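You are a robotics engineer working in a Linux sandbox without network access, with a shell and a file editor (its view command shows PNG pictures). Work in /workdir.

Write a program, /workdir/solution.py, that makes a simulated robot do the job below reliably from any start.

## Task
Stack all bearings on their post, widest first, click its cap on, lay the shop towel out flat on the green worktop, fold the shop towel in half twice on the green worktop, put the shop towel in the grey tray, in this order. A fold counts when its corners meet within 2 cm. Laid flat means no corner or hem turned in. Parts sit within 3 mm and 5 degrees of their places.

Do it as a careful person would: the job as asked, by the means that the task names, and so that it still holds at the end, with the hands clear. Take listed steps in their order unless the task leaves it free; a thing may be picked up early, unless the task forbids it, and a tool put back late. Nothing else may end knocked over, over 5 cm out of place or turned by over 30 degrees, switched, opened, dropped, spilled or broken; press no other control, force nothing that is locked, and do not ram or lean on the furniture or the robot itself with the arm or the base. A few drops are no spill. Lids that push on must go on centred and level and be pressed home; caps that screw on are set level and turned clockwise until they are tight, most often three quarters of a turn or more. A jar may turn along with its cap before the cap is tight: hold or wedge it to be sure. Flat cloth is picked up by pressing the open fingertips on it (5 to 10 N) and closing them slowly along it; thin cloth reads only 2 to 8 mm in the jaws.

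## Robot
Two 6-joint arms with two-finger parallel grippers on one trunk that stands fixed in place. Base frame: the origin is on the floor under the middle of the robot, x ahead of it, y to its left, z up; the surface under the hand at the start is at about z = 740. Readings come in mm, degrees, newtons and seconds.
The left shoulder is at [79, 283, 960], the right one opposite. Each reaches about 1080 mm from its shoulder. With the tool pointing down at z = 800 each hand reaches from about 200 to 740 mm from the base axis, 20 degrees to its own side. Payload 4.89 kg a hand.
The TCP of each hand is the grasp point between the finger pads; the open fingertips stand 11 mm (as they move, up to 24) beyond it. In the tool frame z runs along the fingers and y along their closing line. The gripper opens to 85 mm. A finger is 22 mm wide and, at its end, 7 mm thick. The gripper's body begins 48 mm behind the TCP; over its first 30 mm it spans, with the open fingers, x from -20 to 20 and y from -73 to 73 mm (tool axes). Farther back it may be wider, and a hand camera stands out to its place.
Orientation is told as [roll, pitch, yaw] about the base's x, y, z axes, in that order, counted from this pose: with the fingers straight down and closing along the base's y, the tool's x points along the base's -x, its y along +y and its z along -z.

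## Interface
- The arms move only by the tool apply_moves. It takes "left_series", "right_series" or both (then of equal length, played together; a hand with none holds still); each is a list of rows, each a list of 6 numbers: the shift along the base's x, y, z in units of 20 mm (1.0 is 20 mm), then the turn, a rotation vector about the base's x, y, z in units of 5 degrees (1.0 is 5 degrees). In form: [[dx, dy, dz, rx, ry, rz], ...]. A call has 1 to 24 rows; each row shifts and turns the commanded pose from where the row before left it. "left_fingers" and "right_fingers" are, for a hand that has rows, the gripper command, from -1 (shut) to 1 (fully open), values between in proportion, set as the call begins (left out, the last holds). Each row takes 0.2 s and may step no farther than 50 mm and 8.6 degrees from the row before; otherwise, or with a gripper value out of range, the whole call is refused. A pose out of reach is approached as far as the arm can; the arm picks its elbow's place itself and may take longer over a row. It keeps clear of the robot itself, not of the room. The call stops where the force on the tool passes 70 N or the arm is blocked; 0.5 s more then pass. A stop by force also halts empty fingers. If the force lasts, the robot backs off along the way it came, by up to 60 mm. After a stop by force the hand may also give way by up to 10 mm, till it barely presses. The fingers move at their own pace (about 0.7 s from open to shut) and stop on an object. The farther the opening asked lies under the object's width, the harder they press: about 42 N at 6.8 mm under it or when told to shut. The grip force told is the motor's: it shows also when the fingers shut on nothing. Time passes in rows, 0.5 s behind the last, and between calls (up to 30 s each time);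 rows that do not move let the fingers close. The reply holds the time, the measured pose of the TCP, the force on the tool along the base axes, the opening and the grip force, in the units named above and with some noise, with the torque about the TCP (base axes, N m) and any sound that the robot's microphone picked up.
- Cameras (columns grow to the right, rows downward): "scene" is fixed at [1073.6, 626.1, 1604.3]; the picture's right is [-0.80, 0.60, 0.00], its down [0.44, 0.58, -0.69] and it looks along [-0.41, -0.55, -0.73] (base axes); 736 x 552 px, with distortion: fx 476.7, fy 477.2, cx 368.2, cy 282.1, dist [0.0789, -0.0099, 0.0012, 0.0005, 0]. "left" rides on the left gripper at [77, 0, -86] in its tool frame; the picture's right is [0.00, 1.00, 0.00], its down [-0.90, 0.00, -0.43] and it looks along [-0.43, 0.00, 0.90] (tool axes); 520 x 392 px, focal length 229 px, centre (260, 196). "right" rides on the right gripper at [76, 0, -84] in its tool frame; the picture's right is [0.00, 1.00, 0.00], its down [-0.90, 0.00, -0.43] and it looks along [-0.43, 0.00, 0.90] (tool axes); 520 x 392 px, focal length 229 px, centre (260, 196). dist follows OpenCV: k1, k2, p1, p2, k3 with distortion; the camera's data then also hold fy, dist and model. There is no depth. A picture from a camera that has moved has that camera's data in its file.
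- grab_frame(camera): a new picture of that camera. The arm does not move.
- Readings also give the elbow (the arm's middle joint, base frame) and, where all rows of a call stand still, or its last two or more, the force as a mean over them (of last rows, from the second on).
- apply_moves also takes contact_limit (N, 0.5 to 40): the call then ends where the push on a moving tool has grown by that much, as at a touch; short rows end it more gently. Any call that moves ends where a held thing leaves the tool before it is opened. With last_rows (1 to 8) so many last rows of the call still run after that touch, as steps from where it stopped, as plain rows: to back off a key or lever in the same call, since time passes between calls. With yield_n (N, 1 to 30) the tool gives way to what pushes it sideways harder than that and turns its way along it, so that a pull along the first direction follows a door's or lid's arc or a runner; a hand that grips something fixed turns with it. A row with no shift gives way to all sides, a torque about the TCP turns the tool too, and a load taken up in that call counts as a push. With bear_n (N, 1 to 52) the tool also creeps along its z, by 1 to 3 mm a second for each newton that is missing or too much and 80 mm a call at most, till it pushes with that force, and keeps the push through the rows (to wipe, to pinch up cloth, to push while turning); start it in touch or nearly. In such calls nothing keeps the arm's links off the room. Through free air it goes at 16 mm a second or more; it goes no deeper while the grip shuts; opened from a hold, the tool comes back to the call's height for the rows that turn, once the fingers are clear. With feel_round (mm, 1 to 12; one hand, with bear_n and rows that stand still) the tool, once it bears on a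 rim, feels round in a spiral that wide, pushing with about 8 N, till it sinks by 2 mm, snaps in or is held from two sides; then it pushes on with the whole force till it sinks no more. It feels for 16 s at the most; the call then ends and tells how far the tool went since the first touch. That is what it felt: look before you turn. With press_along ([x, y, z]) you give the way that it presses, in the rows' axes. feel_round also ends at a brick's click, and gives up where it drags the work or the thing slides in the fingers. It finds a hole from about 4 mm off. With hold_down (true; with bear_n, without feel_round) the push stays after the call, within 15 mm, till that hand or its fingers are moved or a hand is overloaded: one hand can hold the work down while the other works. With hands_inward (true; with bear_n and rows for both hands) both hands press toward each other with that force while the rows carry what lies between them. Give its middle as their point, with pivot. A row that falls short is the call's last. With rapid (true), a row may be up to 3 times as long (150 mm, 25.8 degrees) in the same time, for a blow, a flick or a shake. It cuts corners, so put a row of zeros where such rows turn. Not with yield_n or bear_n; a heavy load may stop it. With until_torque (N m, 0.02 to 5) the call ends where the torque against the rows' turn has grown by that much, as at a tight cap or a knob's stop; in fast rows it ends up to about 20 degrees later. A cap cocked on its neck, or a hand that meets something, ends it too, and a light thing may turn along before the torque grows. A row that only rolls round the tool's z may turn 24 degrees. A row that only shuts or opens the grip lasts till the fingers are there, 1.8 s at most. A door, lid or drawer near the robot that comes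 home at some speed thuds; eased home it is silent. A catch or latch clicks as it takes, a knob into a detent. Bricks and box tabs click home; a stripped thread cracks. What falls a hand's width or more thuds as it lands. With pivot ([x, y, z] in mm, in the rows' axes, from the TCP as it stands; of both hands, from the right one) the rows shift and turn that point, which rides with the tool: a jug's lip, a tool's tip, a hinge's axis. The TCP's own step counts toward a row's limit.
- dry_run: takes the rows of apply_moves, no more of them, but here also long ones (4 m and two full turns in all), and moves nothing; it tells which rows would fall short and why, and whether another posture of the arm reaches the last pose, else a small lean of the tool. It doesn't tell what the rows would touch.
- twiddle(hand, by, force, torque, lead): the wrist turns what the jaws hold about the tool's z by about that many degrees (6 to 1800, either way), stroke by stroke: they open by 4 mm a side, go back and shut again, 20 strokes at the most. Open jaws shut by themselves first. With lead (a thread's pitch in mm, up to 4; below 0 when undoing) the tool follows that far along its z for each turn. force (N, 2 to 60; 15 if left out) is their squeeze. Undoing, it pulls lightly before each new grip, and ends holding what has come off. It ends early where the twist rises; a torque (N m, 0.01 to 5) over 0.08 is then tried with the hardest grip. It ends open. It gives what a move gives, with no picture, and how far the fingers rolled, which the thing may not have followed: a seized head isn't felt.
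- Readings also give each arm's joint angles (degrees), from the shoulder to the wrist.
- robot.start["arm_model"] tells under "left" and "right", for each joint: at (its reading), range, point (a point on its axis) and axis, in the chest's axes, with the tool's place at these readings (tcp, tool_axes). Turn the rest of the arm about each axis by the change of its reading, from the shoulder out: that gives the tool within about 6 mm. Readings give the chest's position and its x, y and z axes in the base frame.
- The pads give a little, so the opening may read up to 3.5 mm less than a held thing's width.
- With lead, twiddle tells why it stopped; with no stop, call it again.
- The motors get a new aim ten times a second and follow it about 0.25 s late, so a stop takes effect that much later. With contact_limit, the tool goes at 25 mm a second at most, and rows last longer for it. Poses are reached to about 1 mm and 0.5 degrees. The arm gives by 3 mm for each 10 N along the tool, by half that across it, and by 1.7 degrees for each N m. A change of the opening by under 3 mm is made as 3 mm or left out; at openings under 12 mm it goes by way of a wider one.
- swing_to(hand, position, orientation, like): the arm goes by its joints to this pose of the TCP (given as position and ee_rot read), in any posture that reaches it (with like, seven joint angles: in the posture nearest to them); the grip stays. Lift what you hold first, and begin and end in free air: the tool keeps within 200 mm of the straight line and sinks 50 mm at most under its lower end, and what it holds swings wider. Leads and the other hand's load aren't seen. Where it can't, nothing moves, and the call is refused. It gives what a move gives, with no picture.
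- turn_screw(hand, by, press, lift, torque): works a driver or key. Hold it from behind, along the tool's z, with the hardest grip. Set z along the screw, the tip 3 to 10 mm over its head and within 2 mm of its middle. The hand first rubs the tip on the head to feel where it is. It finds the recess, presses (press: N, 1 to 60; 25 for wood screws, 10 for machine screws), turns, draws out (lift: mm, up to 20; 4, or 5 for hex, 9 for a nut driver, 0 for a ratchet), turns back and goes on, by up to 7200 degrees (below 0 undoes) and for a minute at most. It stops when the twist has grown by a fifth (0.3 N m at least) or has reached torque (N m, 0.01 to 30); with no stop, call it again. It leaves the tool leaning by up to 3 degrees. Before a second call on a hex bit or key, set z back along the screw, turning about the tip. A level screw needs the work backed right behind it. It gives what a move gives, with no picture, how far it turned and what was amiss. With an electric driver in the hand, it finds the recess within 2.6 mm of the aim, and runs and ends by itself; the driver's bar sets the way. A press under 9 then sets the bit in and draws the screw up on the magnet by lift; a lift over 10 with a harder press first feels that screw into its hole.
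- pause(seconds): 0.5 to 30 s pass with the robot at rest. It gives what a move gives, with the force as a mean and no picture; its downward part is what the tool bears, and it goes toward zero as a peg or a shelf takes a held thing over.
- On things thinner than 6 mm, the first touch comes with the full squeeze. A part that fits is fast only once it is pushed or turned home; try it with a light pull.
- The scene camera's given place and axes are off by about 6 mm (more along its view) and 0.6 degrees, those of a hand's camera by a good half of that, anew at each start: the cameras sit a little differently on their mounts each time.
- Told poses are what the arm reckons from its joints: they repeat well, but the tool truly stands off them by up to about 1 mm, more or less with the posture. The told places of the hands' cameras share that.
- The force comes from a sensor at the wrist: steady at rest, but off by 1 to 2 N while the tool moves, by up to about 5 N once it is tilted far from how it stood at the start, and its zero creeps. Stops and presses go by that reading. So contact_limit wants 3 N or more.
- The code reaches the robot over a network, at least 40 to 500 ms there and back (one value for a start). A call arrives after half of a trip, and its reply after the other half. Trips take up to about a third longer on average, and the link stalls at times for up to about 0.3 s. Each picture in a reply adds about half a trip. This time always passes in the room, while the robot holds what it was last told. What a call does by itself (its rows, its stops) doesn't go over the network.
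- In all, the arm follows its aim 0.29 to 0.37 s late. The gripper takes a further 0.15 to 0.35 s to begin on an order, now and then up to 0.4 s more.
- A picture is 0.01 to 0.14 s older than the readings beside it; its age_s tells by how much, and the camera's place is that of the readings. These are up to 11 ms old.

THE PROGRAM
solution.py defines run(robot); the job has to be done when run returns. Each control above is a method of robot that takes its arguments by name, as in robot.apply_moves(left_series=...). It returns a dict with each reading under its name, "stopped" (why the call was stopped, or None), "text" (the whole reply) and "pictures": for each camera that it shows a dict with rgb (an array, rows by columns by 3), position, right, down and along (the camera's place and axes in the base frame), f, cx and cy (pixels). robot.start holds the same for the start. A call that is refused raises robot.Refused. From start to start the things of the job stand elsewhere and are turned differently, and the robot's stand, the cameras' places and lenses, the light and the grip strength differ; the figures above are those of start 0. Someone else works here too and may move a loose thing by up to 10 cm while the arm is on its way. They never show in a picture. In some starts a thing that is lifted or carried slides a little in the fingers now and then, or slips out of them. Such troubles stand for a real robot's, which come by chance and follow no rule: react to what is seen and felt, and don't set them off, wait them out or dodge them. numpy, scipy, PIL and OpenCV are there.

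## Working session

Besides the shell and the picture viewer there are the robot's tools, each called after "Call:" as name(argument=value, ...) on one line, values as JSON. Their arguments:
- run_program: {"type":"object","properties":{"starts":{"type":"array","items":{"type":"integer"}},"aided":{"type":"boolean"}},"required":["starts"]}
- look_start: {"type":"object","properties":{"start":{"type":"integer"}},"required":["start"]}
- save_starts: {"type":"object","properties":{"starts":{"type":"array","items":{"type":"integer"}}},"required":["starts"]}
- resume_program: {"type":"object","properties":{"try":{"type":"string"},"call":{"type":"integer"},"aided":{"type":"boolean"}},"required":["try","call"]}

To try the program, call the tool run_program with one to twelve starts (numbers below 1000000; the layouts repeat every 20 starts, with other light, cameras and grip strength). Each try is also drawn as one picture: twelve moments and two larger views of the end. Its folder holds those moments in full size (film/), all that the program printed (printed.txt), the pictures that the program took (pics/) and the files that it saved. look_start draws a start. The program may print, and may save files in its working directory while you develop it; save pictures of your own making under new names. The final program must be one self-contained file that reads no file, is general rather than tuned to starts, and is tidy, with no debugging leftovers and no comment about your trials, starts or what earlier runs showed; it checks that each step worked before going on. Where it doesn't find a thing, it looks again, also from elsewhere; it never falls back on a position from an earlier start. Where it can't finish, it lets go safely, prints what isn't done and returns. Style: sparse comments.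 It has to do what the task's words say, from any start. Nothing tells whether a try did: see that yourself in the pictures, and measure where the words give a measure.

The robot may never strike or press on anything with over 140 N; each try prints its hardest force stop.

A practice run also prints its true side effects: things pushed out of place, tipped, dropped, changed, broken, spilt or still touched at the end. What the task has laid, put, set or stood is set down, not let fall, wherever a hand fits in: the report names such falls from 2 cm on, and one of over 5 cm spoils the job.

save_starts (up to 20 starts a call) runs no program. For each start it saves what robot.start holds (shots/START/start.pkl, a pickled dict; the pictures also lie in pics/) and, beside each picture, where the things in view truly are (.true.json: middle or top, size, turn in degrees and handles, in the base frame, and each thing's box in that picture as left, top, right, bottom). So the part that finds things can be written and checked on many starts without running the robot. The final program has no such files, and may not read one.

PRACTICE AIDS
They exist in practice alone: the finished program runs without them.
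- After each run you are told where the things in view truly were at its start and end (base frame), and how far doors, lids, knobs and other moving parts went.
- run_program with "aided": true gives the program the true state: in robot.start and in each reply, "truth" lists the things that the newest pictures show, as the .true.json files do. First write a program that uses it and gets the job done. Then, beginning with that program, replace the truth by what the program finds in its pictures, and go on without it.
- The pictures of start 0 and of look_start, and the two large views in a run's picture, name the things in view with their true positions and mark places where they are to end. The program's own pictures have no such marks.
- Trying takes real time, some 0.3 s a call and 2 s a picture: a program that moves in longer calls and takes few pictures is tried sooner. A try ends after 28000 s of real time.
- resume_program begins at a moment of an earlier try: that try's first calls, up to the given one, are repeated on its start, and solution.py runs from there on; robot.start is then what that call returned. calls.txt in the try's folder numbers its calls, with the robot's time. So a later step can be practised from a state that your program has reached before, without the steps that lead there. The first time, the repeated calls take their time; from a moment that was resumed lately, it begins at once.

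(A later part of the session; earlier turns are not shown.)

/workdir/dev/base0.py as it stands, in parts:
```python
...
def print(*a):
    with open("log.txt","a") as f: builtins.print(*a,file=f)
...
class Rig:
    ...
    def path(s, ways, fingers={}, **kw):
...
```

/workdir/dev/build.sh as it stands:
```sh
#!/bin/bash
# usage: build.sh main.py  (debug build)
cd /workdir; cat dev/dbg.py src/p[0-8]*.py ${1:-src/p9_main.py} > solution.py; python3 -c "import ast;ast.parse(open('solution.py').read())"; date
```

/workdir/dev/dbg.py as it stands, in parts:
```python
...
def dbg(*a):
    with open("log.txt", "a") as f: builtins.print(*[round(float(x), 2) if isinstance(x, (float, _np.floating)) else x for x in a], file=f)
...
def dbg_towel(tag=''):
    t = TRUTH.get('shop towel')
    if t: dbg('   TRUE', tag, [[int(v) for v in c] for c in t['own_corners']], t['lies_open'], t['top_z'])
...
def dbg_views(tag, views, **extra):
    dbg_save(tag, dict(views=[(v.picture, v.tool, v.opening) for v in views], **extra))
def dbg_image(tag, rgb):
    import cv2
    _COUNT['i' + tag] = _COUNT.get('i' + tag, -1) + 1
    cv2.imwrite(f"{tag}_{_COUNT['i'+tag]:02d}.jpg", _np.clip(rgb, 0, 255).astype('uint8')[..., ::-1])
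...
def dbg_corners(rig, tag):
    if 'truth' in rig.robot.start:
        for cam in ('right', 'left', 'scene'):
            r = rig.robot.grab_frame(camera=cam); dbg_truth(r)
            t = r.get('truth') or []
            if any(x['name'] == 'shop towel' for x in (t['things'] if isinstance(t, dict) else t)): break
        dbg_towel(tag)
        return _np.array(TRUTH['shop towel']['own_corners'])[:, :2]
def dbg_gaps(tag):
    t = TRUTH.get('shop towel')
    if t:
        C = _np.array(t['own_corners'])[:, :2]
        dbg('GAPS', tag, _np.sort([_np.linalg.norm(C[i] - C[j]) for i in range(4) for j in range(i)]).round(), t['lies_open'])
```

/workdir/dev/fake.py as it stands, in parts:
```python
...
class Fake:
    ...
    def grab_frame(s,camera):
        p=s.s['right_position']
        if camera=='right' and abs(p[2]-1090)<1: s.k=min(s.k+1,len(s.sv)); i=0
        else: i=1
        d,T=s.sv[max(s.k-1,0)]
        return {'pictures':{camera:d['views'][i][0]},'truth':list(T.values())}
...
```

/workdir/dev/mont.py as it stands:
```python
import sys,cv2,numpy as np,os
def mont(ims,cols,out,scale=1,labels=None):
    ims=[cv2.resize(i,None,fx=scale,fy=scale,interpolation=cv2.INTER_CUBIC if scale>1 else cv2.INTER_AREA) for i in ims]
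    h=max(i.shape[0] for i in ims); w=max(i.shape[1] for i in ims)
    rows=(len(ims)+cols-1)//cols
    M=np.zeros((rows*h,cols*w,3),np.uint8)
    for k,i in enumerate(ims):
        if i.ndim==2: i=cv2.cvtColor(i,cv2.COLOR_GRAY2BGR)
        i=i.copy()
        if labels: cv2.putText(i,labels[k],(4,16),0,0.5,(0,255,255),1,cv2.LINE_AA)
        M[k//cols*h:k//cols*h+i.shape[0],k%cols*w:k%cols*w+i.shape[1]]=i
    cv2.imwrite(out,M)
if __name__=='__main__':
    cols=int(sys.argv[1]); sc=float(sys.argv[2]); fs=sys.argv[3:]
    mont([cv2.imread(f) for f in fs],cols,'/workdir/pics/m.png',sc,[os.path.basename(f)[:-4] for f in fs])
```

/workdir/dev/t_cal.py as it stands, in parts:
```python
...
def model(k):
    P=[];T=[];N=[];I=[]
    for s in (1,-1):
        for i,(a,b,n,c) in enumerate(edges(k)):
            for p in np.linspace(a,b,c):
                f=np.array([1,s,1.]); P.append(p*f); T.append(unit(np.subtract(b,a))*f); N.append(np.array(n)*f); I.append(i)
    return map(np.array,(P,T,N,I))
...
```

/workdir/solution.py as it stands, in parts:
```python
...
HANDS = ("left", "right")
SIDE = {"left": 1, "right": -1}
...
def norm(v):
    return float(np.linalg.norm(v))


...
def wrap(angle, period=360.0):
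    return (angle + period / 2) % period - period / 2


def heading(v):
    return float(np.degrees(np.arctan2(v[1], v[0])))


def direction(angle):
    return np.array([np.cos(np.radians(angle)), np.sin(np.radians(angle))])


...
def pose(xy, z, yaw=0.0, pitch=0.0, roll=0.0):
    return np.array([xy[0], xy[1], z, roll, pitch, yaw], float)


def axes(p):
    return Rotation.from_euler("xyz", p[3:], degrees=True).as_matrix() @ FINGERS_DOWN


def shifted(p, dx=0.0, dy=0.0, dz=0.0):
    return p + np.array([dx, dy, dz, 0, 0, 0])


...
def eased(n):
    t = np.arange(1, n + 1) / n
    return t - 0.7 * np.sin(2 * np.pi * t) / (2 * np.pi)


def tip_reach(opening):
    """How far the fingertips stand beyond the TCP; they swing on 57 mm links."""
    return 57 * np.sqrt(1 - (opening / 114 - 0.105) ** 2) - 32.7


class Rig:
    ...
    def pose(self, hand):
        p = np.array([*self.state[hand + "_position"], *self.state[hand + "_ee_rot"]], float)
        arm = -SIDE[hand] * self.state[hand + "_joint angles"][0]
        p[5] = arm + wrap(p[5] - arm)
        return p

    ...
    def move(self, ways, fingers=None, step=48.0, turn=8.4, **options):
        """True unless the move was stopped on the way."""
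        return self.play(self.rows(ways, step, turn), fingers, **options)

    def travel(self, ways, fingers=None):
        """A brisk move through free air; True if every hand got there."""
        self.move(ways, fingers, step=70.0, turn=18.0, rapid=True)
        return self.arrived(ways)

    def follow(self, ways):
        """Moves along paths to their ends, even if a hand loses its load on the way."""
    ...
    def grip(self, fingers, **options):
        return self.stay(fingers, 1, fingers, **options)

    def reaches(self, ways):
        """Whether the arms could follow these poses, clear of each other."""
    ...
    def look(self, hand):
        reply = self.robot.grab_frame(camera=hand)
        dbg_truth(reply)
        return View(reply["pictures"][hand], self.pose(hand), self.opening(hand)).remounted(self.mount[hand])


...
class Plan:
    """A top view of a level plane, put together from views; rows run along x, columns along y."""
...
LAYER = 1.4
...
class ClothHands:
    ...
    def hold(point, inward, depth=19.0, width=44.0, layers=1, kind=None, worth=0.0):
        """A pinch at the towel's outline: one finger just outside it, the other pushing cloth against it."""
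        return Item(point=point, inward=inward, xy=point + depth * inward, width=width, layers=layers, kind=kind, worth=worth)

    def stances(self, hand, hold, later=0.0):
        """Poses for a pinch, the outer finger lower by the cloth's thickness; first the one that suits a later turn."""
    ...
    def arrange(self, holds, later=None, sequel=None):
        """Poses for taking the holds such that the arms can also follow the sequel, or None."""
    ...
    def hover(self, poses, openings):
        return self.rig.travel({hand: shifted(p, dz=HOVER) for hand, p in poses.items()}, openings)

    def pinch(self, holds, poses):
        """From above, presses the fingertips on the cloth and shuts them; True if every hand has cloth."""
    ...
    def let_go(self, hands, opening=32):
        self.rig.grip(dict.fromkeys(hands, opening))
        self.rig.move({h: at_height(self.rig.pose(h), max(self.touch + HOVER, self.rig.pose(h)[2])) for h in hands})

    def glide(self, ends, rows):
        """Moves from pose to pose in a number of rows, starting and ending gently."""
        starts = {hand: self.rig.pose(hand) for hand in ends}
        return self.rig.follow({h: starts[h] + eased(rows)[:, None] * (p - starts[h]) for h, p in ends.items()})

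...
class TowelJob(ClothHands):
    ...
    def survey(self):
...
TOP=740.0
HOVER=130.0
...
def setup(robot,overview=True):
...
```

```bash
cd /workdir; for s in 12 18; do echo == $s; awk '/FLAT/{f=1} f' runs/011_start$s/log.txt | grep -E "TRUE (before|pinched|laid|carry|in tray)|GAPS|stopped|gather" | cut -c1-330; done; grep -m6 dry runs/011_start3/log.txt | cut -c1-260; for s in 0 16; do awk '/FLAT/{f=1} f' runs/011_start$s/log.txt | cut -c1-260|head; grep "^survey" runs/011_start$s/log.txt | tail -1;  grep "TRUE survey" runs/011_start$s/log.txt | tail -1; done
```

```text
== 12
   TRUE before [[743, -277, 741], [744, 109, 754], [352, 108, 741], [349, -281, 741]] 0.98 754.0
   TRUE pinched [[727, -266, 753], [747, 87, 754], [357, 93, 741], [357, -273, 742]] 0.95 762.0
   gather left 30.74 shift [  5. -15.] [  5. -15.] span 356.66 8.55
   gather right 35.82 shift [  3. -22.] [  3. -22.] span 356.66 8.55
   TRUE laid [[730, 58, 750], [746, 87, 755], [358, 95, 741], [383, 67, 743]] 0.45 763.0
GAPS fold1 [ 58.  66. 358. 372. 380. 384.] 0.45
      mv 186.8 6 {'l': 0, 'r': 0}  |l [528.3  80.9 900.    0.2   0.5  -2.3] F[-1.3  0.5 -0.5] o0.0/22 |r [550.7  -5.2 894.8  -0.2  -0.2  -2.7] F[ 0.8 -0.4  0.8] o0.0/22 stopped in row 5 (right hand): the force on the tool passed its limit at 70 N (the readings are from after the
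GAPS fold1 wiped [ 33.  69. 356. 367. 392. 407.] 0.43
   TRUE before [[688, 31, 743], [731, 85, 754], [340, 106, 741], [324, 77, 741]] 0.43 771.0
   TRUE pinched [[685, 32, 743], [726, 87, 754], [336, 102, 741], [314, 84, 756]] 0.42 770.0
   gather left 16.21 shift [-5.  2.] [-5.  2.] span 138.75 2.42
   gather right 16.18 shift [-3.  1.] [-3.  0.] span 138.75 2.42
   TRUE laid [[699, 7, 744], [733, 90, 741], [570, -45, 774], [682, 99, 752]] 0.19 788.0
GAPS fold2 [ 68.  81.  88. 134. 152. 205.] 0.2
GAPS fold2 wiped [ 35.  90. 104. 124. 180. 207.] 0.22
   TRUE carry [[716, 9, 890], [692, 93, 843], [711, 117, 814], [691, 75, 774]] 0.08 1018.0
   TRUE before rim [[362, -232, 836], [308, -306, 793], [264, -292, 765], [311, -282, 741]] 0.08 968.0
   TRUE in tray [[471, -454, 755], [394, -500, 761], [341, -445, 746], [374, -372, 751]] 0.25 784.0
GAPS tray [ 71.  81.  95. 126. 127. 132.] 0.27
== 18
   TRUE before [[739, -330, 747], [731, 53, 756], [342, 49, 750], [355, -342, 744]] 0.99 756.0
   TRUE pinched [[732, -312, 761], [729, 42, 756], [344, 35, 745], [362, -331, 767]] 0.97 767.0
   gather left 30.64 shift [  2. -14.] [  1. -13.] span 364.29 2.81
   gather right 23.98 shift [ -2. -11.] [ -2. -11.] span 364.29 2.81
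   TRUE laid [[717, 29, 761], [730, 41, 756], [343, 39, 742], [362, 10, 765]] 0.47 765.0
GAPS fold1 [ 22.  55. 346. 359. 367. 380.] 0.47
      mv 242.0 6 {'l': 0, 'r': 0}  |l [568.   23.4 899.   -0.4  -3.4 -21.1] F[-2.   1.2 -0.8] o0.0/31 |r [557.3 -67.6 894.3  -1.    4.5 -21. ] F[ 0.8 -0.7  0.1] o0.0/30 stopped in row 6 (left hand): the force on the tool passed its limit at 107 N (the readings are from after the
GAPS fold1 wiped [ 22.  57. 350. 360. 372. 381.] 0.47
   TRUE before [[707, 40, 765], [728, 45, 755], [347, 41, 745], [361, -14, 763]] 0.47 772.0
   TRUE pinched [[694, 39, 762], [718, 37, 755], [358, 31, 751], [347, -5, 765]] 0.44 771.0
   gather left 22.18 shift [-10.  -8.] [-10.  -8.] span 147.05 11.27
   gather right 26.38 shift [-13.  -1.] [-13.  -1.] span 147.05 11.27
      mv 270.3 6   |l [695.3  34.2 788.4   1.    0.8 -40.9] F[0.1 0.8 0.4] o0.0/30 |r [ 697.9 -123.8  788.4   -0.6    0.8   45.9] F[ 0.4  0.2 -0.3] o1.5/38 stopped in row 5 (left hand): the held thing left the tool; the commanded pose is now the measured one
   TRUE laid [[685, 19, 754], [718, 37, 756], [557, -100, 773], [712, -61, 745]] 0.23 785.0
GAPS fold2 [ 38.  95.  99. 159. 177. 211.] 0.23
GAPS fold2 wiped [  9. 102. 107. 162. 214. 216.] 0.23
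   TRUE carry [[681, 35, 816], [652, 29, 815], [682, -96, 1006], [676, 14, 836]] 0.08 1017.0
   TRUE before rim [[274, -310, 761], [294, -322, 761], [405, -255, 952], [298, -288, 779]] 0.08 962.0
   TRUE in tray [[280, -458, 757], [299, -454, 752], [458, -573, 768], [319, -469, 751]] 0.21 790.0
GAPS tray [ 20.  25.  41. 178. 203. 217.] 0.22
   dry: left hand would fall short: row 6, 7, 8 (row 6: joint 3 at its end (1 is at the shoulder); short by 57.0 mm and 3.0 degrees; another posture of the arm reaches the last p
   dry: left hand would fall short: row 6, 7, 8 (row 6: joint 3 at its end (1 is at the shoulder); short by 57.0 mm and 3.0 degrees; another posture of the arm reaches the last p
   dry: left hand would fall short: row 6, 7, 8 (row 6: joint 3 at its end (1 is at the shoulder); short by 57.0 mm and 3.0 degrees; another posture of the arm reaches the last p
   dry: left hand would fall short: row 6, 7, 8 (row 6: joint 3 at its end (1 is at the shoulder); short by 57.0 mm and 3.0 degrees; another posture of the arm reaches the last p
   dry: left hand would fall short: row 6, 7, 8 (row 6: joint 3 at its end (1 is at the shoulder); short by 57.0 mm and 3.0 degrees; another posture of the arm reaches the last p
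   dry: left hand would fall short: row 6, 7, 8 (row 6: joint 3 at its end (1 is at the shoulder); short by 57.0 mm and 3.0 degrees; another posture of the arm reaches the last p
FLAT True
no fold 1
survey 115.5 0.98 [394. 396. 391. 391.] [1.3 2.7 5.9 6.5] [(array([ 432., -324.]), np.float64(0.83), 1), (array([836.,  54.]), np.float64(0.69), 1), (array([ 827., -335.]), np.float64(0.59), 0)]
   TRUE survey [[819, -326, 757], [433, -324, 741], [453, 70, 748], [831, 44, 756]] 0.99 757.0
FLAT True
no fold 1
survey 111.0 0.98 [398. 398. 400. 397.] [1.4 3.5 8.9 3.6] [(array([397., 157.]), np.float64(0.83), 0), (array([ 786., -240.]), np.float64(0.82), 0), (array([ 390., -246.]), np.float64(0.61), 1), (array([791., 153.]), np.float64(0.55), 1)]
   TRUE survey [[783, -233, 753], [395, -240, 750], [398, 154, 741], [784, 145, 760]] 0.99 760.0
```

```bash
cd /workdir
grep -n "" runs/011_start9/calls.txt | sed -n 70,80p | cut -c1-160; cat dev/bx.sh
cat > dev/m11.py <<'E'
def by_tips(xy, z, yaw, roll=0.0, pitch=0.0):
    p = pose(xy, z, yaw, pitch, roll)
    p[:3] -= tip_reach(0) * axes(p)[:, 2]
    return p
def tips(p):
    return p[:3] + tip_reach(0) * axes(p)[:, 2]
def xfold(job, cloth, layers, T=45, H=15, G=26):
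    rig = job.rig
    moves = {'left': (2, 1), 'right': (3, 0)}
    movers, targets = ({hand: cloth.frame[moves[hand][k]] for hand in HANDS} for k in (0, 1))
    holds = {hand: job.hold(c.tip + min(c.blunt, 8) / 2 * c.inward, c.inward, 18, layers=layers) for hand, c in movers.items()}
    turns = {hand: wrap(heading(-targets[hand].inward) - heading(movers[hand].inward)) for hand in HANDS}
    aims = {h: targets[h].tip + G * targets[h].inward for h in HANDS}
    def arc(poses, shares):
        out = {}
        for h, p in poses.items():
            a = tips(p); b = np.r_[aims[h], TOP + H + layers * LAYER]
            D = norm(b - a); yaw = p[5] + turns[h]
            roll = T * (direction(yaw + 90) @ targets[h].inward)
            way = []
            for s in shares:
                q = a + s * (b - a)
                q[1] -= SIDE[h] * 6 * min(1.0, 8 * s, 8 - 8 * s)
                way.append(by_tips(q, q[2] + 0.42 * D * abs(np.sin(np.pi * s)) ** 0.8, p[5] + turns[h] * np.interp(s, (0.05, 0.85), (0, 1)), np.interp(s, (0.45, 0.95), (p[3], roll))))
            out[h] = way
        return out
    poses = None
    opts = {h: [p for p in job.stances(h, holds[h], turns[h]) if SIDE[h] * axes(p)[1, 0] > 0] for h in HANDS}
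    dbg('opts', opts, turns)
    poses = {h: o[0] for h, o in opts.items()}
    A = arc(poses, (0.5, 0.8, 1))
    dbg('reach', rig.reaches({h: [shifted(p, dz=HOVER), p, *A[h]] for h, p in poses.items()}))
    job.hover(poses, {hand: holds[hand].width for hand in HANDS})
    dbg_views("hover", [rig.look(h) for h in HANDS], mount=rig.mount)
    before = dbg_corners(rig, "before")
    if not job.pinch(holds, poses):
        job.let_go(HANDS, 50); return False
    starts = {h: rig.pose(h) for h in HANDS}
    pinched = dbg_corners(rig, "pinched")
    shares = eased(22); pause = int(np.searchsorted(shares, 0.62))
    rig.follow(arc(starts, shares[:pause + 1]))
    dbg_views("mid", [rig.look(h) for h in HANDS], mount=rig.mount)
    mid = dbg_corners(rig, "mid")
    for h in HANDS:
        j = np.linalg.norm(before - targets[h].tip, axis=1).argmin()
        aims[h] = aims[h] + mid[j] - before[j]
        dbg('  ', h, 'target', targets[h].tip + mid[j] - before[j], 'aim', aims[h], 'start', tips(starts[h]), 'mover', movers[h].tip)
    rig.follow(arc(starts, shares[pause + 1:]))
    dbg_corners(rig, "laid")
    dbg_views("laid", [rig.look(h) for h in HANDS], mount=rig.mount)
    rig.grip(dict.fromkeys(HANDS, 14))
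    dbg_corners(rig, "opened")
    back = {h: shifted(rig.pose(h), *(-35 * axes(rig.pose(h))[:, 2])) for h in HANDS}
    rig.move(back, step=12)
    dbg_corners(rig, "left")
    rig.move({h: shifted(p, dz=100) * (1, 1, 1, 0, 0, 1) for h, p in back.items()})
    return True
def xturn(job, cloth, goal, angle):
    rig = job.rig
    c = cloth.box.centre; arm = np.array([55, 90]) @ cloth.box.axes
    def at(t, z):
        R = Rotation.from_euler('z', t * angle, degrees=True).as_matrix()[:2, :2]
        return {h: pose(c + t * (goal - c) + SIDE[h] * R @ arm, z, (-90 - 35 if h == 'left' else 90 - 35) + t * angle) for h in HANDS}
    z = TOP + tip_reach(30) + 2 * LAYER
    dbg('reach', rig.reaches({h: [at(0, z + 100)[h], at(0, z)[h], at(1, z)[h]] for h in HANDS}))
    rig.travel(at(0, z + HOVER), dict.fromkeys(HANDS, 30))
    rig.move({h: [at(0, z + 35)[h], at(0, z + 8)[h], at(0, z - 1.5)[h]] for h in HANDS}, step=24)
    dbg_corners(rig, 'pressed')
    rig.follow({h: [at(t, z - 1.5)[h] for t in eased(20)] for h in HANDS})
    dbg_corners(rig, 'turned')
    rig.move({h: [at(1, z + 20)[h], at(1, z + HOVER)[h]] for h in HANDS})
def xtray(job, cloth, k=0):
    rig, bench = job.rig, job.bench
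    tc, ty = bench.tc, bench.ty
    c = cloth.frame[k]
    h = job.hold(c.tip, c.inward, 22, 52, 4); L = 260; way = ty - 135; reach = 115
    d = direction(way); turn = wrap(way - heading(-h.inward))
    def seq(P):
        p = P['right']; yaw = p[5] + turn
        return {'right': [shifted(p, *(L * 0.6 * h.inward), dz=L + 50), pose(tc - 170 * d, job.touch + L + 50, yaw), pose(tc - 160 * d, job.touch + L + 10, yaw), pose(tc - 110 * d, job.touch + L - 20, yaw), pose(tc + reach * d, job.touch + 20, yaw)]}
    P = job.arrange({'right': h}, {'right': turn}, seq)
    if P and job.hover(P, {'right': h.width}) and job.pinch({'right': h}, P):
        dbg_corners(rig, 'pinched')
        w = seq(P)['right']
        job.glide({'right': w[0]}, 10); dbg_corners(rig, 'carry'); dbg_image('hang', rig.robot.grab_frame(camera='scene')['pictures']['scene']['rgb'])
        job.glide({'right': w[1]}, 12); job.glide({'right': w[2]}, 4); dbg_corners(rig, 'before rim')
        rig.follow({'right': [*np.linspace(w[2], w[3], 4), *(w[3] + eased(14)[:, None] * (w[4] - w[3]))]}); dbg_corners(rig, 'in tray')
        job.let_go(['right'], 24)
        rig.travel({'right': pose(tc + (30, 0), 1000, 0, 15)}, {'right': 85}); v = rig.look('right'); dbg_views('tray', [v], mount=rig.mount); dbg_towel('tray'); dbg_gaps('tray')
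        dbg_image('cloth', Plan([v], tc - 200, tc + 200, 750).rgb)
    else: dbg('no transfer')
def run(robot):
    rig, bench, job = setup(robot)
    cloth = job.survey()
    if not xfold(job, cloth, 1): return
    cloth = job.survey(); dbg_gaps('fold1')
    xturn(job, cloth, bench.spot + (0, 40), 90 - heading(cloth.box.axes[0]))
    cloth = job.survey(); dbg_gaps('turned')
    if not xfold(job, cloth, 2): return
    cloth = job.survey(); dbg_gaps('fold2')
    xtray(job, cloth)
    dbg(time.time())
E
sed -i 's/C = _np.array(t\[.own_corners.\])\[:, :2\]/C = _np.array(t["own_corners"])/' dev/dbg.py; tail -5 dev/dbg.py; bash dev/bx.sh dev/m11.py; python -c "import ast;ast.parse(open('solution.py').read())"; cat dev/fake.py
```

```text
70:70 132.3 s apply_moves
71:71 132.4 s grab_frame
72:72 132.6 s grab_frame
73:73 132.8 s grab_frame
74:74 134.8 s apply_moves
75:75 134.9 s grab_frame
76:76 135.1 s grab_frame
77:77 135.3 s grab_frame
78:78 138.3 s apply_moves
79:79 139.6 s apply_moves
80:80 142.1 s apply_moves
#!/bin/bash
cd /workdir; cat dev/exp_common.py $1 > /tmp/main.py; dev/build.sh /tmp/main.py
def dbg_gaps(tag):
    t = TRUTH.get('shop towel')
    if t:
        C = _np.array(t["own_corners"])
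        dbg('GAPS', tag, _np.sort([_np.linalg.norm(C[i] - C[j]) for i in range(4) for j in range(i)]).round(), t['lies_open'])
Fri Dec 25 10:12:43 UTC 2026
import pickle,sys,os,numpy as np,itertools
from scipy.spatial.transform import Rotation as Ro
os.makedirs('/tmp/fake',exist_ok=True); os.chdir('/tmp/fake'); open('log.txt','w')
class Fake:
    class Refused(Exception): pass
    def __init__(s,start,files):
        s.start=pickle.load(open(f'/workdir/shots/{start}/start.pkl','rb')); s.s={k:v for k,v in s.start.items() if k!='pictures'}
        s.sv=[pickle.load(open(f,'rb')) for f in files]; s.k=0; s.n=0; s.start['truth']=list(s.sv[0][1].values())
    def check(s,kw):
        n={len(kw[h+'_series']) for h in('left','right') if h+'_series' in kw}; assert len(n)==1 and 1<=n.pop()<=24,kw
    def dry_run(s,**kw): s.check(kw); return {'text':'ok'}
    def apply_moves(s,**kw):
        s.check(kw); s.s=dict(s.s); s.s['stopped']=None; s.s['text']=''
        for h in('left','right'):
            if h+'_fingers' in kw: assert h+'_series' in kw; s.s[h+'_opening']=max(2,(kw[h+'_fingers']+1)*42.5)
            for r in kw.get(h+'_series',[]):
                r=np.array(r); m=3 if kw.get('rapid') else 1
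                assert np.linalg.norm(r[:3])*20<=50*m and np.linalg.norm(r[3:])*5<=8.6*m,r
                s.s[h+'_position']=list(np.array(s.s[h+'_position'])+r[:3]*20)
                s.s[h+'_ee_rot']=list((Ro.from_rotvec(r[3:]*5,degrees=True)*Ro.from_euler('xyz',s.s[h+'_ee_rot'],degrees=True)).as_euler('xyz',degrees=True))
                p=s.s[h+'_position']; sg=1 if h=='left' else -1; a=np.array(p[:2])-(60,420*sg)
                s.s[h+'_joint angles']=[-sg*(np.degrees(np.arctan2(a[1],a[0]))+sg*np.degrees(np.arcsin(min(.9,127/np.linalg.norm(a)))))]+[0]*6
        s.s['clock']+=1; return s.s
    def grab_frame(s,camera):
        p=s.s['right_position']
        if camera=='right' and abs(p[2]-1090)<1: s.k=min(s.k+1,len(s.sv)); i=0
        else: i=1
        d,T=s.sv[max(s.k-1,0)]
        return {'pictures':{camera:d['views'][i][0]},'truth':list(T.values())}
if __name__=='__main__':
    g={}; exec(open('/workdir/solution.py').read(),g)
    g['run'](Fake(int(sys.argv[1]),['/workdir/'+f for f in sys.argv[2:]]))
```

Call:
resume_program(try="007_start9", call=46, aided=true)

```text
start 9: the program ran to its end; ended at 217 s after 103 calls; force stops 0; side effects: none; picture: runs/012_start9/film.png
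truly, at the start (base frame, mm): white-sealed bearing middle [576.0, 240.0, 755.0], turned -90.0 degrees; black-sealed bearing middle [462.0, 104.0, 756.0], turned 154.0 degrees; blue-sealed bearing middle [495.0, 292.0, 754.0], turned -112.0 degrees; red-sealed bearing middle [563.0, 77.0, 755.0], turned 36.0 degrees; green-sealed bearing middle [291.0, 186.0, 752.0], turned -65.0 degrees; orange-sealed bearing middle [586.0, 170.0, 754.0], turned -90.0 degrees; brown-sealed bearing middle [487.0, 189.0, 753.0], turned 47.0 degrees; keeper cap middle [622.0, 295.0, 753.0], turned 85.0 degrees; shop towel middle [564.0, -126.0, 759.0], its own corners [[536.0, -137.0, 741.0], [503.0, -233.0, 741.0], [659.0, -168.0, 757.0], [611.0, 42.0, 741.0]], 29% lying open; green worktop top [647.0, -210.0, 740.0], turned -90.0 degrees; grey tray top [474.0, -513.0, 744.0], turned -90.0 degrees; bearing board middle [458.0, 180.0, 744.0], turned -90.0 degrees; bearing post middle [373.0, 140.0, 804.0], turned -90.0 degrees; new copper coil middle [608.0, 660.0, 759.0], turned -90.0 degrees
truly, at the end (base frame, mm): white-sealed bearing middle [576.0, 240.0, 755.0], turned -90.0 degrees; black-sealed bearing middle [462.0, 104.0, 756.0], turned 154.0 degrees; blue-sealed bearing middle [495.0, 292.0, 754.0], turned -112.0 degrees; red-sealed bearing middle [563.0, 77.0, 755.0], turned 36.0 degrees; green-sealed bearing middle [291.0, 186.0, 752.0], turned -65.0 degrees; orange-sealed bearing middle [586.0, 170.0, 754.0], turned -90.0 degrees; brown-sealed bearing middle [487.0, 189.0, 753.0], turned 47.0 degrees; keeper cap middle [622.0, 295.0, 753.0], turned 85.0 degrees; shop towel middle [465.0, -369.0, 760.0], its own corners [[504.0, -373.0, 741.0], [351.0, -194.0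, 741.0], [525.0, -377.0, 741.0], [393.0, -578.0, 745.0]], 36% lying open; green worktop top [647.0, -210.0, 740.0], turned -90.0 degrees; grey tray top [474.0, -513.0, 744.0], turned -90.0 degrees; grey tray middle [474.0, -513.0, 757.0], turned -90.0 degrees; blue t-shirt middle [745.0, -572.0, 784.0], its own corners (two of the hem, then the upper outer ends) [[651.0, -580.0, 743.0], [755.0, -554.0, 742.0], [664.0, -698.0, 752.0], [676.0, -513.0, 741.0]], the middle of its top edge [854.0, -604.0, 744.0], 12% lying open; new copper coil middle [608.0, 660.0, 759.0], turned -90.0 degrees; bearing board middle [458.0, 180.0, 744.0], turned -90.0 degrees; bearing post middle [373.0, 140.0, 804.0], turned -90.0 degrees
```

```bash
cd /workdir; d=$(ls -d runs/* | tail -1); echo $d; cut -c1-230 $d/log.txt | tail -n +5 | grep -v "mv .* |[lr] \[ *[0-9.-]* *[0-9.-]* *1[01]"; python dev/mont.py 3 0.6 $d/cloth_*.jpg $d/hang*.jpg
```

```text
runs/012_start9
   TRUE survey [[766, 28, 747], [380, 18, 741], [389, -375, 741], [746, -327, 741]] 0.98 752.0
survey 105.5 0.96 [394. 393. 386. 391.] [ 4.2  2.5  4.8 20.5] [(array([379.,  17.]), np.float64(0.82), 1), (array([769.,  30.]), np.float64(0.81), 0), (array([ 387., -378.]), np.float64(0.57), 0)]
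opts {'left': [array([756.5,  16.3, 764. ,  -0.6,   0. , -43.1])], 'right': [array([ 758.1, -340.1,  764. ,    0.6,    0. ,   49.9])]} {'left': -90.48186528562144, 'right': 86.99231542553014}
   dry: right hand would fall short: row 10 (row 10: the arm would meet the robot's body; short by 71.0 mm and 9.0 degrees; another posture of the arm reaches the last pose)
reach False
      mv 108.7 9 {'l': 44, 'r': 44}  |l [756.8  16.1 893.1  -0.6   0.3 -43. ] F[-0.6 -1.   0.2] o44.9/0 |r [ 758.5 -341.   893.2    0.6    0.1   49.7] F[ 0.  -0.1 -0.2] o44.5/0 
   TRUE before [[766, 28, 747], [380, 18, 741], [389, -375, 741], [746, -327, 741]] 0.98 752.0
      mv 111.2 5 {'l': 44, 'r': 44}  |l [757.   17.6 768.2  -0.6   0.  -42.9] F[ 0.8 -0.1  0.1] o44.9/0 |r [ 757.8 -339.2  767.7    0.7    0.1   49.8] F[0.3 0.  0.2] o44.5/0 
      mv 113.1 6  {'bear_n': 8} |l [756.9  17.6 762.1  -0.9  -0.1 -43. ] F[-0.8  0.3  5.4] o45.6/1 |r [ 757.9 -339.4  762.7    0.8    0.    49.8] F[-0.2 -0.4  5.7] o44.9/2 
      mv 115.2 3 {'l': 0, 'r': 0} {'bear_n': 8} |l [756.3  14.7 765.   -1.   -0.6 -43.2] F[-1.4 -5.9  8.8] o2.0/21 |r [ 757.4 -336.5  765.7    1.1   -0.5   49.9] F[-2.3  8.7  8.1] o3.6/21 
      mv 116.3 2 {'l': 0, 'r': 0}  |l [756.6  15.  774.7  -0.7  -0.2 -42.8] F[  0.6 -10.2  -0.8] o2.0/21 |r [ 757.3 -339.   773.3    0.8   -0.1   50. ] F[ 0.  10.1  0.4] o2.9/21 
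   TRUE pinched [[756, 16, 774], [399, 23, 741], [402, -370, 741], [759, -337, 748]] 0.96 774.0
      mv 120.9 18   |l [ 515.9    3.8  914.    18.     0.7 -110.7] F[ 0.3 -3.1  1.3] o2.0/21 |r [ 520.1 -352.2  913.6  -18.3    0.6  115.2] F[-0.3  1.9  1. ] o2.3/21 
   TRUE mid [[518, 6, 914], [409, 21, 741], [396, -371, 741], [526, -346, 890]] 0.51 914.0
   left target [407.2  18.7] aim [426.    0.8] start [756.5  14.7 750.7] mover [770.4  31.2]
   right target [ 391.8 -374.1] aim [ 409.6 -355.1] start [ 757.1 -338.8  749.3] mover [ 774.9 -354.3]
      mv 123.8 12   |l [ 441.4    9.5  819.5   42.3   -0.1 -133.4] F[ 0.7 -1.7  3. ] o2.0/21 |r [ 437.8 -359.2  834.3  -39.4   -0.2  136.7] F[-1.5  0.2  1.6] o2.3/21 
   TRUE laid [[426, 13, 794], [409, 21, 741], [396, -371, 741], [444, -344, 812]] 0.49 826.0
   TRUE opened [[383, 9, 741], [409, 21, 741], [396, -371, 741], [420, -352, 759]] 0.51 759.0
      mv 129.8 3   |l [ 417.6   16.4  801.9   44.8    0.1 -132.9] F[ 1.  -1.4  2.6] o14.0/0 |r [ 434.7 -358.8  832.6  -40.     0.1  136.1] F[-1.6 -0.2  1.7] o14.4/0 
   TRUE left [[383, 9, 741], [409, 21, 741], [396, -371, 741], [420, -352, 759]] 0.51 759.0
      mv 132.2 7   |l [ 405.5   29.1  919.6    0.1   -0.2 -132.8] F[ 0.5  0.3 -0.5] o14.0/0 |r [ 420.4 -374.2  957.9    0.2   -0.1  136.4] F[-0.1  0.   0.4] o14.4/0 
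   TRUE survey [[383, 9, 741], [409, 21, 741], [396, -371, 741], [420, -352, 759]] 0.51 759.0
survey 136.4 0.5 [404. 205. 402. 197.] [12.3 11.5  0.   4.5] [(array([ 590., -382.]), np.float64(0.58), 0)]
GAPS fold1 [ 29.  36. 363. 374. 380. 392.] 0.51
reach True
      mv 140.3 9 {'l': 30, 'r': 30}  |l [ 542.4  -92.   897.1   -0.2    0.3 -124.8] F[ 0.4 -0.2  0.4] o30.4/0 |r [ 436.4 -273.9  896.3    0.1   -0.5   54.5] F[ 0.1 -0.2  0.7] o30.0/0 
      mv 143.3 7   |l [ 543.6  -93.2  765.3    0.    -0.2 -124.8] F[-0.2 -0.4  4.5] o30.4/0 |r [ 436.  -275.   765.9   -0.1    0.    54.9] F[1.2 1.8 6.1] o30.0/0 
   TRUE pressed [[383, 9, 741], [409, 21, 741], [396, -371, 741], [420, -352, 759]] 0.5 759.0
      mv 148.6 22   |l [446.1 -52.2 764.9   0.3  -0.2 -36.5] F[1.1 2.3 5.4] o30.8/0 |r [ 627.  -163.2  765.7    0.1    0.3  144.1] F[-1.7 -2.8  7.9] o30.4/1 
   TRUE turned [[339, -208, 741], [328, -181, 741], [721, -211, 741], [703, -184, 758]] 0.51 758.0
      mv 150.3 4   |l [446.8 -51.5 894.3  -0.4   0.2 -36. ] F[0.8 0.  0.1] o30.4/0 |r [ 626.6 -161.6  894.1   -0.3   -0.3  144.1] F[-0.1  0.1  0.4] o30.0/0 
   TRUE survey [[339, -208, 741], [328, -181, 741], [721, -211, 741], [703, -184, 758]] 0.51 758.0
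survey 154.8 0.5 [209. 396. 197. 401.] [13.4  1.   0.   8.4] [(array([738., -16.]), np.float64(0.7), 0), (array([337.,   0.]), np.float64(0.57), 0)]
GAPS turned [ 29.  37. 365. 375. 382. 394.] 0.51
opts {'left': [array([723.9, -29.9, 764. ,  -2.2,   0. , -47.8])], 'right': [array([ 714. , -198. ,  764. ,    2.2,    0. ,   41.9])]} {'left': -91.06212689081087, 'right': 91.42267271455478}
   dry: right hand would fall short: row 11 (row 11: the arm would meet the robot's body; short by 100.0 mm and 12.0 degrees; no clear posture reaches the last pose from here; it
reach False
      mv 158.0 9 {'l': 44, 'r': 44}  |l [723.7 -30.3 893.2  -1.9   0.2 -48. ] F[ 0.7 -0.8  0. ] o44.5/0 |r [ 714.5 -198.1  894.1    2.3   -0.4   41.8] F[-0.3  0.   0.2] o44.5/0 
   TRUE before [[339, -208, 741], [328, -181, 741], [721, -211, 741], [703, -184, 758]] 0.51 758.0
      mv 161.1 5 {'l': 44, 'r': 44}  |l [724.  -29.4 769.3  -2.5   0.  -47.9] F[ 0.5 -0.8  0.4] o44.5/0 |r [ 713.9 -198.3  770.1    2.1    0.2   42.3] F[-0.6 -0.4  0.1] o44.5/0 
      mv 163.0 6  {'bear_n': 8} |l [724.3 -29.5 762.6  -2.5   0.  -47.9] F[-0.8  0.7  5.5] o44.9/1 |r [ 713.9 -197.9  762.9    2.1    0.    42.3] F[ 0.1 -0.6  5.3] o45.2/1 
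      mv 165.4 3 {'l': 0, 'r': 0} {'bear_n': 8} |l [723.4 -33.9 766.1  -2.7  -0.6 -48.1] F[  0.5 -10.9   8. ] o2.3/21 |r [ 714.  -194.1  766.2    2.7   -0.2   42.3] F[-1.6 10.7  8.8] o2.3/20 
      mv 166.5 2 {'l': 0, 'r': 0}  |l [722.9 -31.7 773.9  -2.6  -0.3 -47.8] F[ -0.7 -15.8   0.2] o2.3/21 |r [ 713.3 -196.4  775.     2.2   -0.3   42. ] F[ 0.9 15.6 -0.2] o2.3/20 
   TRUE pinched [[353, -209, 741], [342, -181, 741], [711, -198, 751], [714, -194, 761]] 0.49 771.0
      mv 171.0 18   |l [ 480.5  -22.8  916.7   17.3    0.6 -115.5] F[ 0.5 -4.5  1.3] o2.3/20 |r [ 467.6 -193.5  917.9  -17.7    0.3  110.1] F[0.2 4.4 0.9] o2.0/21 
   TRUE mid [[353, -209, 741], [341, -181, 741], [476, -193, 895], [471, -191, 905]] 0.28 914.0
   left target [354.7  -0.7] aim [371.8 -20.3] start [722.2 -32.5 749.9] mover [737.2 -17.8]
   right target [ 341.2 -210.6] aim [ 360.2 -192.7] start [ 712.8 -195.6  751. ] mover [ 728.7 -214.4]
      mv 173.7 12   |l [ 403.   -15.4  840.7   38.8   -0.1 -138.9] F[ 0.8 -5.2  3.7] o2.3/21 |r [ 401.5 -196.3  853.9  -35.7    0.   132.5] F[-1.2  4.7  0.8] o2.0/21 
      mv 174.6 5   |l [ 390.4  -14.4  824.7   42.2    0.  -139.1] F[ 1.7 -8.5  5.2] o2.3/21 |r [ 401.2 -195.5  853.4  -35.8   -0.1  132.6] F[-2.   7.5 -0.2] o2.0/21 
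      mv 175.7 5   |l [ 384.4  -13.3  816.9   43.8    0.2 -138.9] F[  2.2 -12.2   6.5] o2.3/20 |r [ 401.  -194.6  853.1  -35.8   -0.2  132.6] F[-2.6 10.7 -1.2] o2.0/21 
   TRUE laid [[353, -209, 741], [341, -181, 741], [414, -186, 834], [406, -189, 841]] 0.26 849.0
      mv 179.0 1 {'l': 14, 'r': 14}  |l [ 383.5  -15.   817.9   44.3    0.  -139.1] F[ 1.5 -1.8  3.6] o14.4/0 |r [ 399.7 -192.3  852.3  -36.    -0.4  132.8] F[-1.1  0.2  1.2] o14.0/0 
   TRUE opened [[353, -209, 741], [341, -181, 742], [363, -186, 754], [346, -186, 741]] 0.26 787.0
      mv 181.0 3   |l [ 379.5   -4.3  824.5   43.4    0.3 -138.6] F[ 0.8 -0.7  2.8] o14.4/0 |r [ 399.1 -196.1  856.8  -35.6   -0.2  132.8] F[-1.7 -0.3  1. ] o14.0/0 
   TRUE left [[353, -209, 741], [341, -181, 742], [363, -186, 754], [346, -186, 741]] 0.26 787.0
      mv 183.9 6   |l [ 367.     3.9  941.9    0.    -0.2 -139.1] F[ 0.6 -0.7  1.1] o14.4/0 |r [ 384.4 -206.8  979.9   -0.2    0.5  132.6] F[0.2 0.1 0.6] o14.0/0 
   TRUE survey [[353, -209, 741], [341, -181, 742], [363, -186, 754], [346, -186, 741]] 0.26 787.0
survey 188.4 0.26 [209. 182. 203. 219.] [21.2  1.7 11.4 12.2] []
GAPS fold2 [ 7. 21. 24. 26. 28. 30.] 0.26
      mv 191.8 7 {'r': 52}  |r [ 342.7 -193.9  893.1    4.9   -0.4  -50.9] F[-0.3 -0.1  0.5] o52.0/0 
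      mv 193.5 5 {'r': 52}  |r [ 342.  -194.   770.2    4.1    0.2  -50.3] F[-0.5 -0.3  1.4] o52.0/0 
      mv 195.4 6  {'bear_n': 8} |r [ 342.9 -193.4  762.6    4.2    0.1  -50.4] F[-0.5 -0.2  3.5] o52.4/1 
      mv 197.6 3 {'r': 0} {'bear_n': 8} |r [ 344.  -193.2  767.5    4.9   -0.2  -50.3] F[2.6 0.8 9.1] o2.3/21 
      mv 198.8 2 {'r': 0}  |r [ 340.6 -194.1  774.6    4.1    0.   -50.9] F[-0.1 -0.2  0.1] o2.3/21 
   TRUE pinched [[342, -217, 741], [330, -190, 741], [347, -198, 750], [337, -187, 753]] 0.26 786.0
   TRUE carry [[354, -220, 748], [332, -192, 741], [407, -90, 751], [459, -88, 1052]] 0.23 1057.0
   TRUE before rim [[501, -367, 742], [334, -192, 741], [528, -348, 741], [581, -394, 1012]] 0.3 1018.0
      mv 212.6 18   |r [ 393.2 -594.4  784.3    0.     0.1  -45.2] F[0.1 0.3 0.6] o2.3/20 
   TRUE in tray [[504, -373, 741], [351, -194, 741], [525, -377, 741], [388, -589, 762]] 0.36 801.0
      mv 214.1 1 {'r': 24}  |r [ 393.2 -594.5  784.3    0.     0.1  -45.2] F[0.1 0.1 0.5] o24.4/0 
      mv 215.4 3   |r [ 392.5 -594.3  894.5    0.    -0.1  -45.3] F[-0.1 -0.1  0. ] o24.4/0 
   TRUE tray [[504, -373, 741], [351, -194, 741], [525, -377, 741], [393, -578, 745]] 0.36 799.0
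GAPS tray [ 21. 233. 235. 241. 253. 386.] 0.36
1798194056.12
```

View /workdir/pics/m.png

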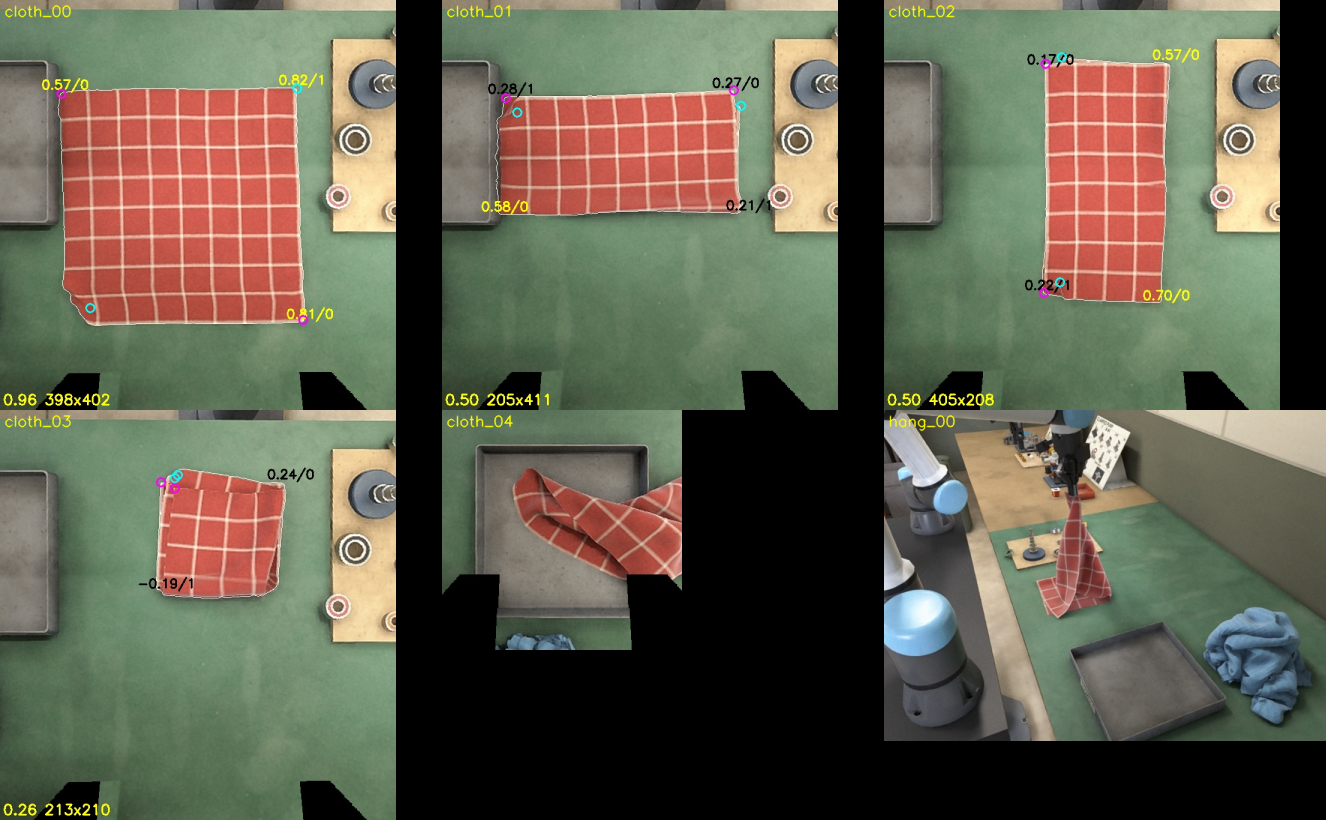

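```bash
cd /workdir; cat > dev/t_pk.py <<'E'
import sys,pickle,cv2,numpy as np
sys.path.insert(0,'/workdir/dev')
from mont import mont
ims=[];lab=[]
for f in sys.argv[3:]:
    d,T=pickle.load(open(f,'rb'))
    for k,(p,tool,o) in enumerate(d['views']):
        ims.append(np.ascontiguousarray(p['rgb'][...,::-1])); lab.append(f.split('/')[-1][:-4]+f' {k}')
mont(ims,int(sys.argv[1]),'/workdir/pics/m.png',float(sys.argv[2]),lab)
E
python dev/t_pk.py 4 0.7 runs/012_start9/{hover_00,mid_00,laid_00,hover_01,mid_01,laid_01}.pkl; python - <<'E'
import json,glob
for s in range(20):
    T={}
    for f in glob.glob(f'/workdir/shots/{s}/pics/*.true.json'):
        t=json.load(open(f)); t=t['things'] if isinstance(t,dict) else t
        for x in t: T[x['name']]=x
    tr=T.get('grey tray',{}); p=T.get('bearing post',{}).get('centre',[0,0]); sh=T.get('blue t-shirt',{})
    W=(p[0]+274,p[1]-350)
    c=tr.get('top',tr.get('centre',[0,0]))
    print(s,W,'tray',round(c[0]-W[0]),round(c[1]-W[1]),round((tr.get('yaw',0)+45)%90-45),'shirt',[round(a-b) for a,b in zip(sh.get('centre',W),W)],sh.get('size'))
E
```

```text
0 (797.0, -210.0) tray -194 -340 6 shirt [0, 0] None
1 (747.0, -260.0) tray -234 -316 -3 shirt [0, 0] None
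2 (697.0, -160.0) tray -184 -292 -8 shirt [0, 0] None
3 (747.0, -310.0) tray -192 -305 -19 shirt [0, 0] None
4 (747.0, -160.0) tray -211 -344 -10 shirt [0, 0] None
5 (647.0, -160.0) tray -197 -346 -26 shirt [0, 0] None
6 (647.0, -260.0) tray -182 -356 -14 shirt [0, 0] None
7 (747.0, -110.0) tray -159 -357 -6 shirt [0, 0] None
8 (747.0, -210.0) tray -191 -355 -27 shirt [0, 0] None
9 (647.0, -210.0) tray -173 -303 0 shirt [0, 0] None
10 (747.0, -210.0) tray -181 -309 -6 shirt [0, 0] None
11 (647.0, -160.0) tray -151 -292 -4 shirt [0, 0] None
12 (647.0, -160.0) tray -190 -302 30 shirt [0, 0] None
13 (747.0, -260.0) tray -201 -369 6 shirt [0, 0] None
14 (747.0, -210.0) tray -151 -375 -6 shirt [0, 0] None
15 (697.0, -260.0) tray -174 -291 13 shirt [0, 0] None
16 (747.0, -110.0) tray -159 -364 1 shirt [0, 0] None
17 (647.0, -260.0) tray -194 -286 14 shirt [0, 0] None
18 (274, -350) tray -274 350 0 shirt [0, 0] None
19 (797.0, -210.0) tray -203 -302 -3 shirt [0, 0] None
```

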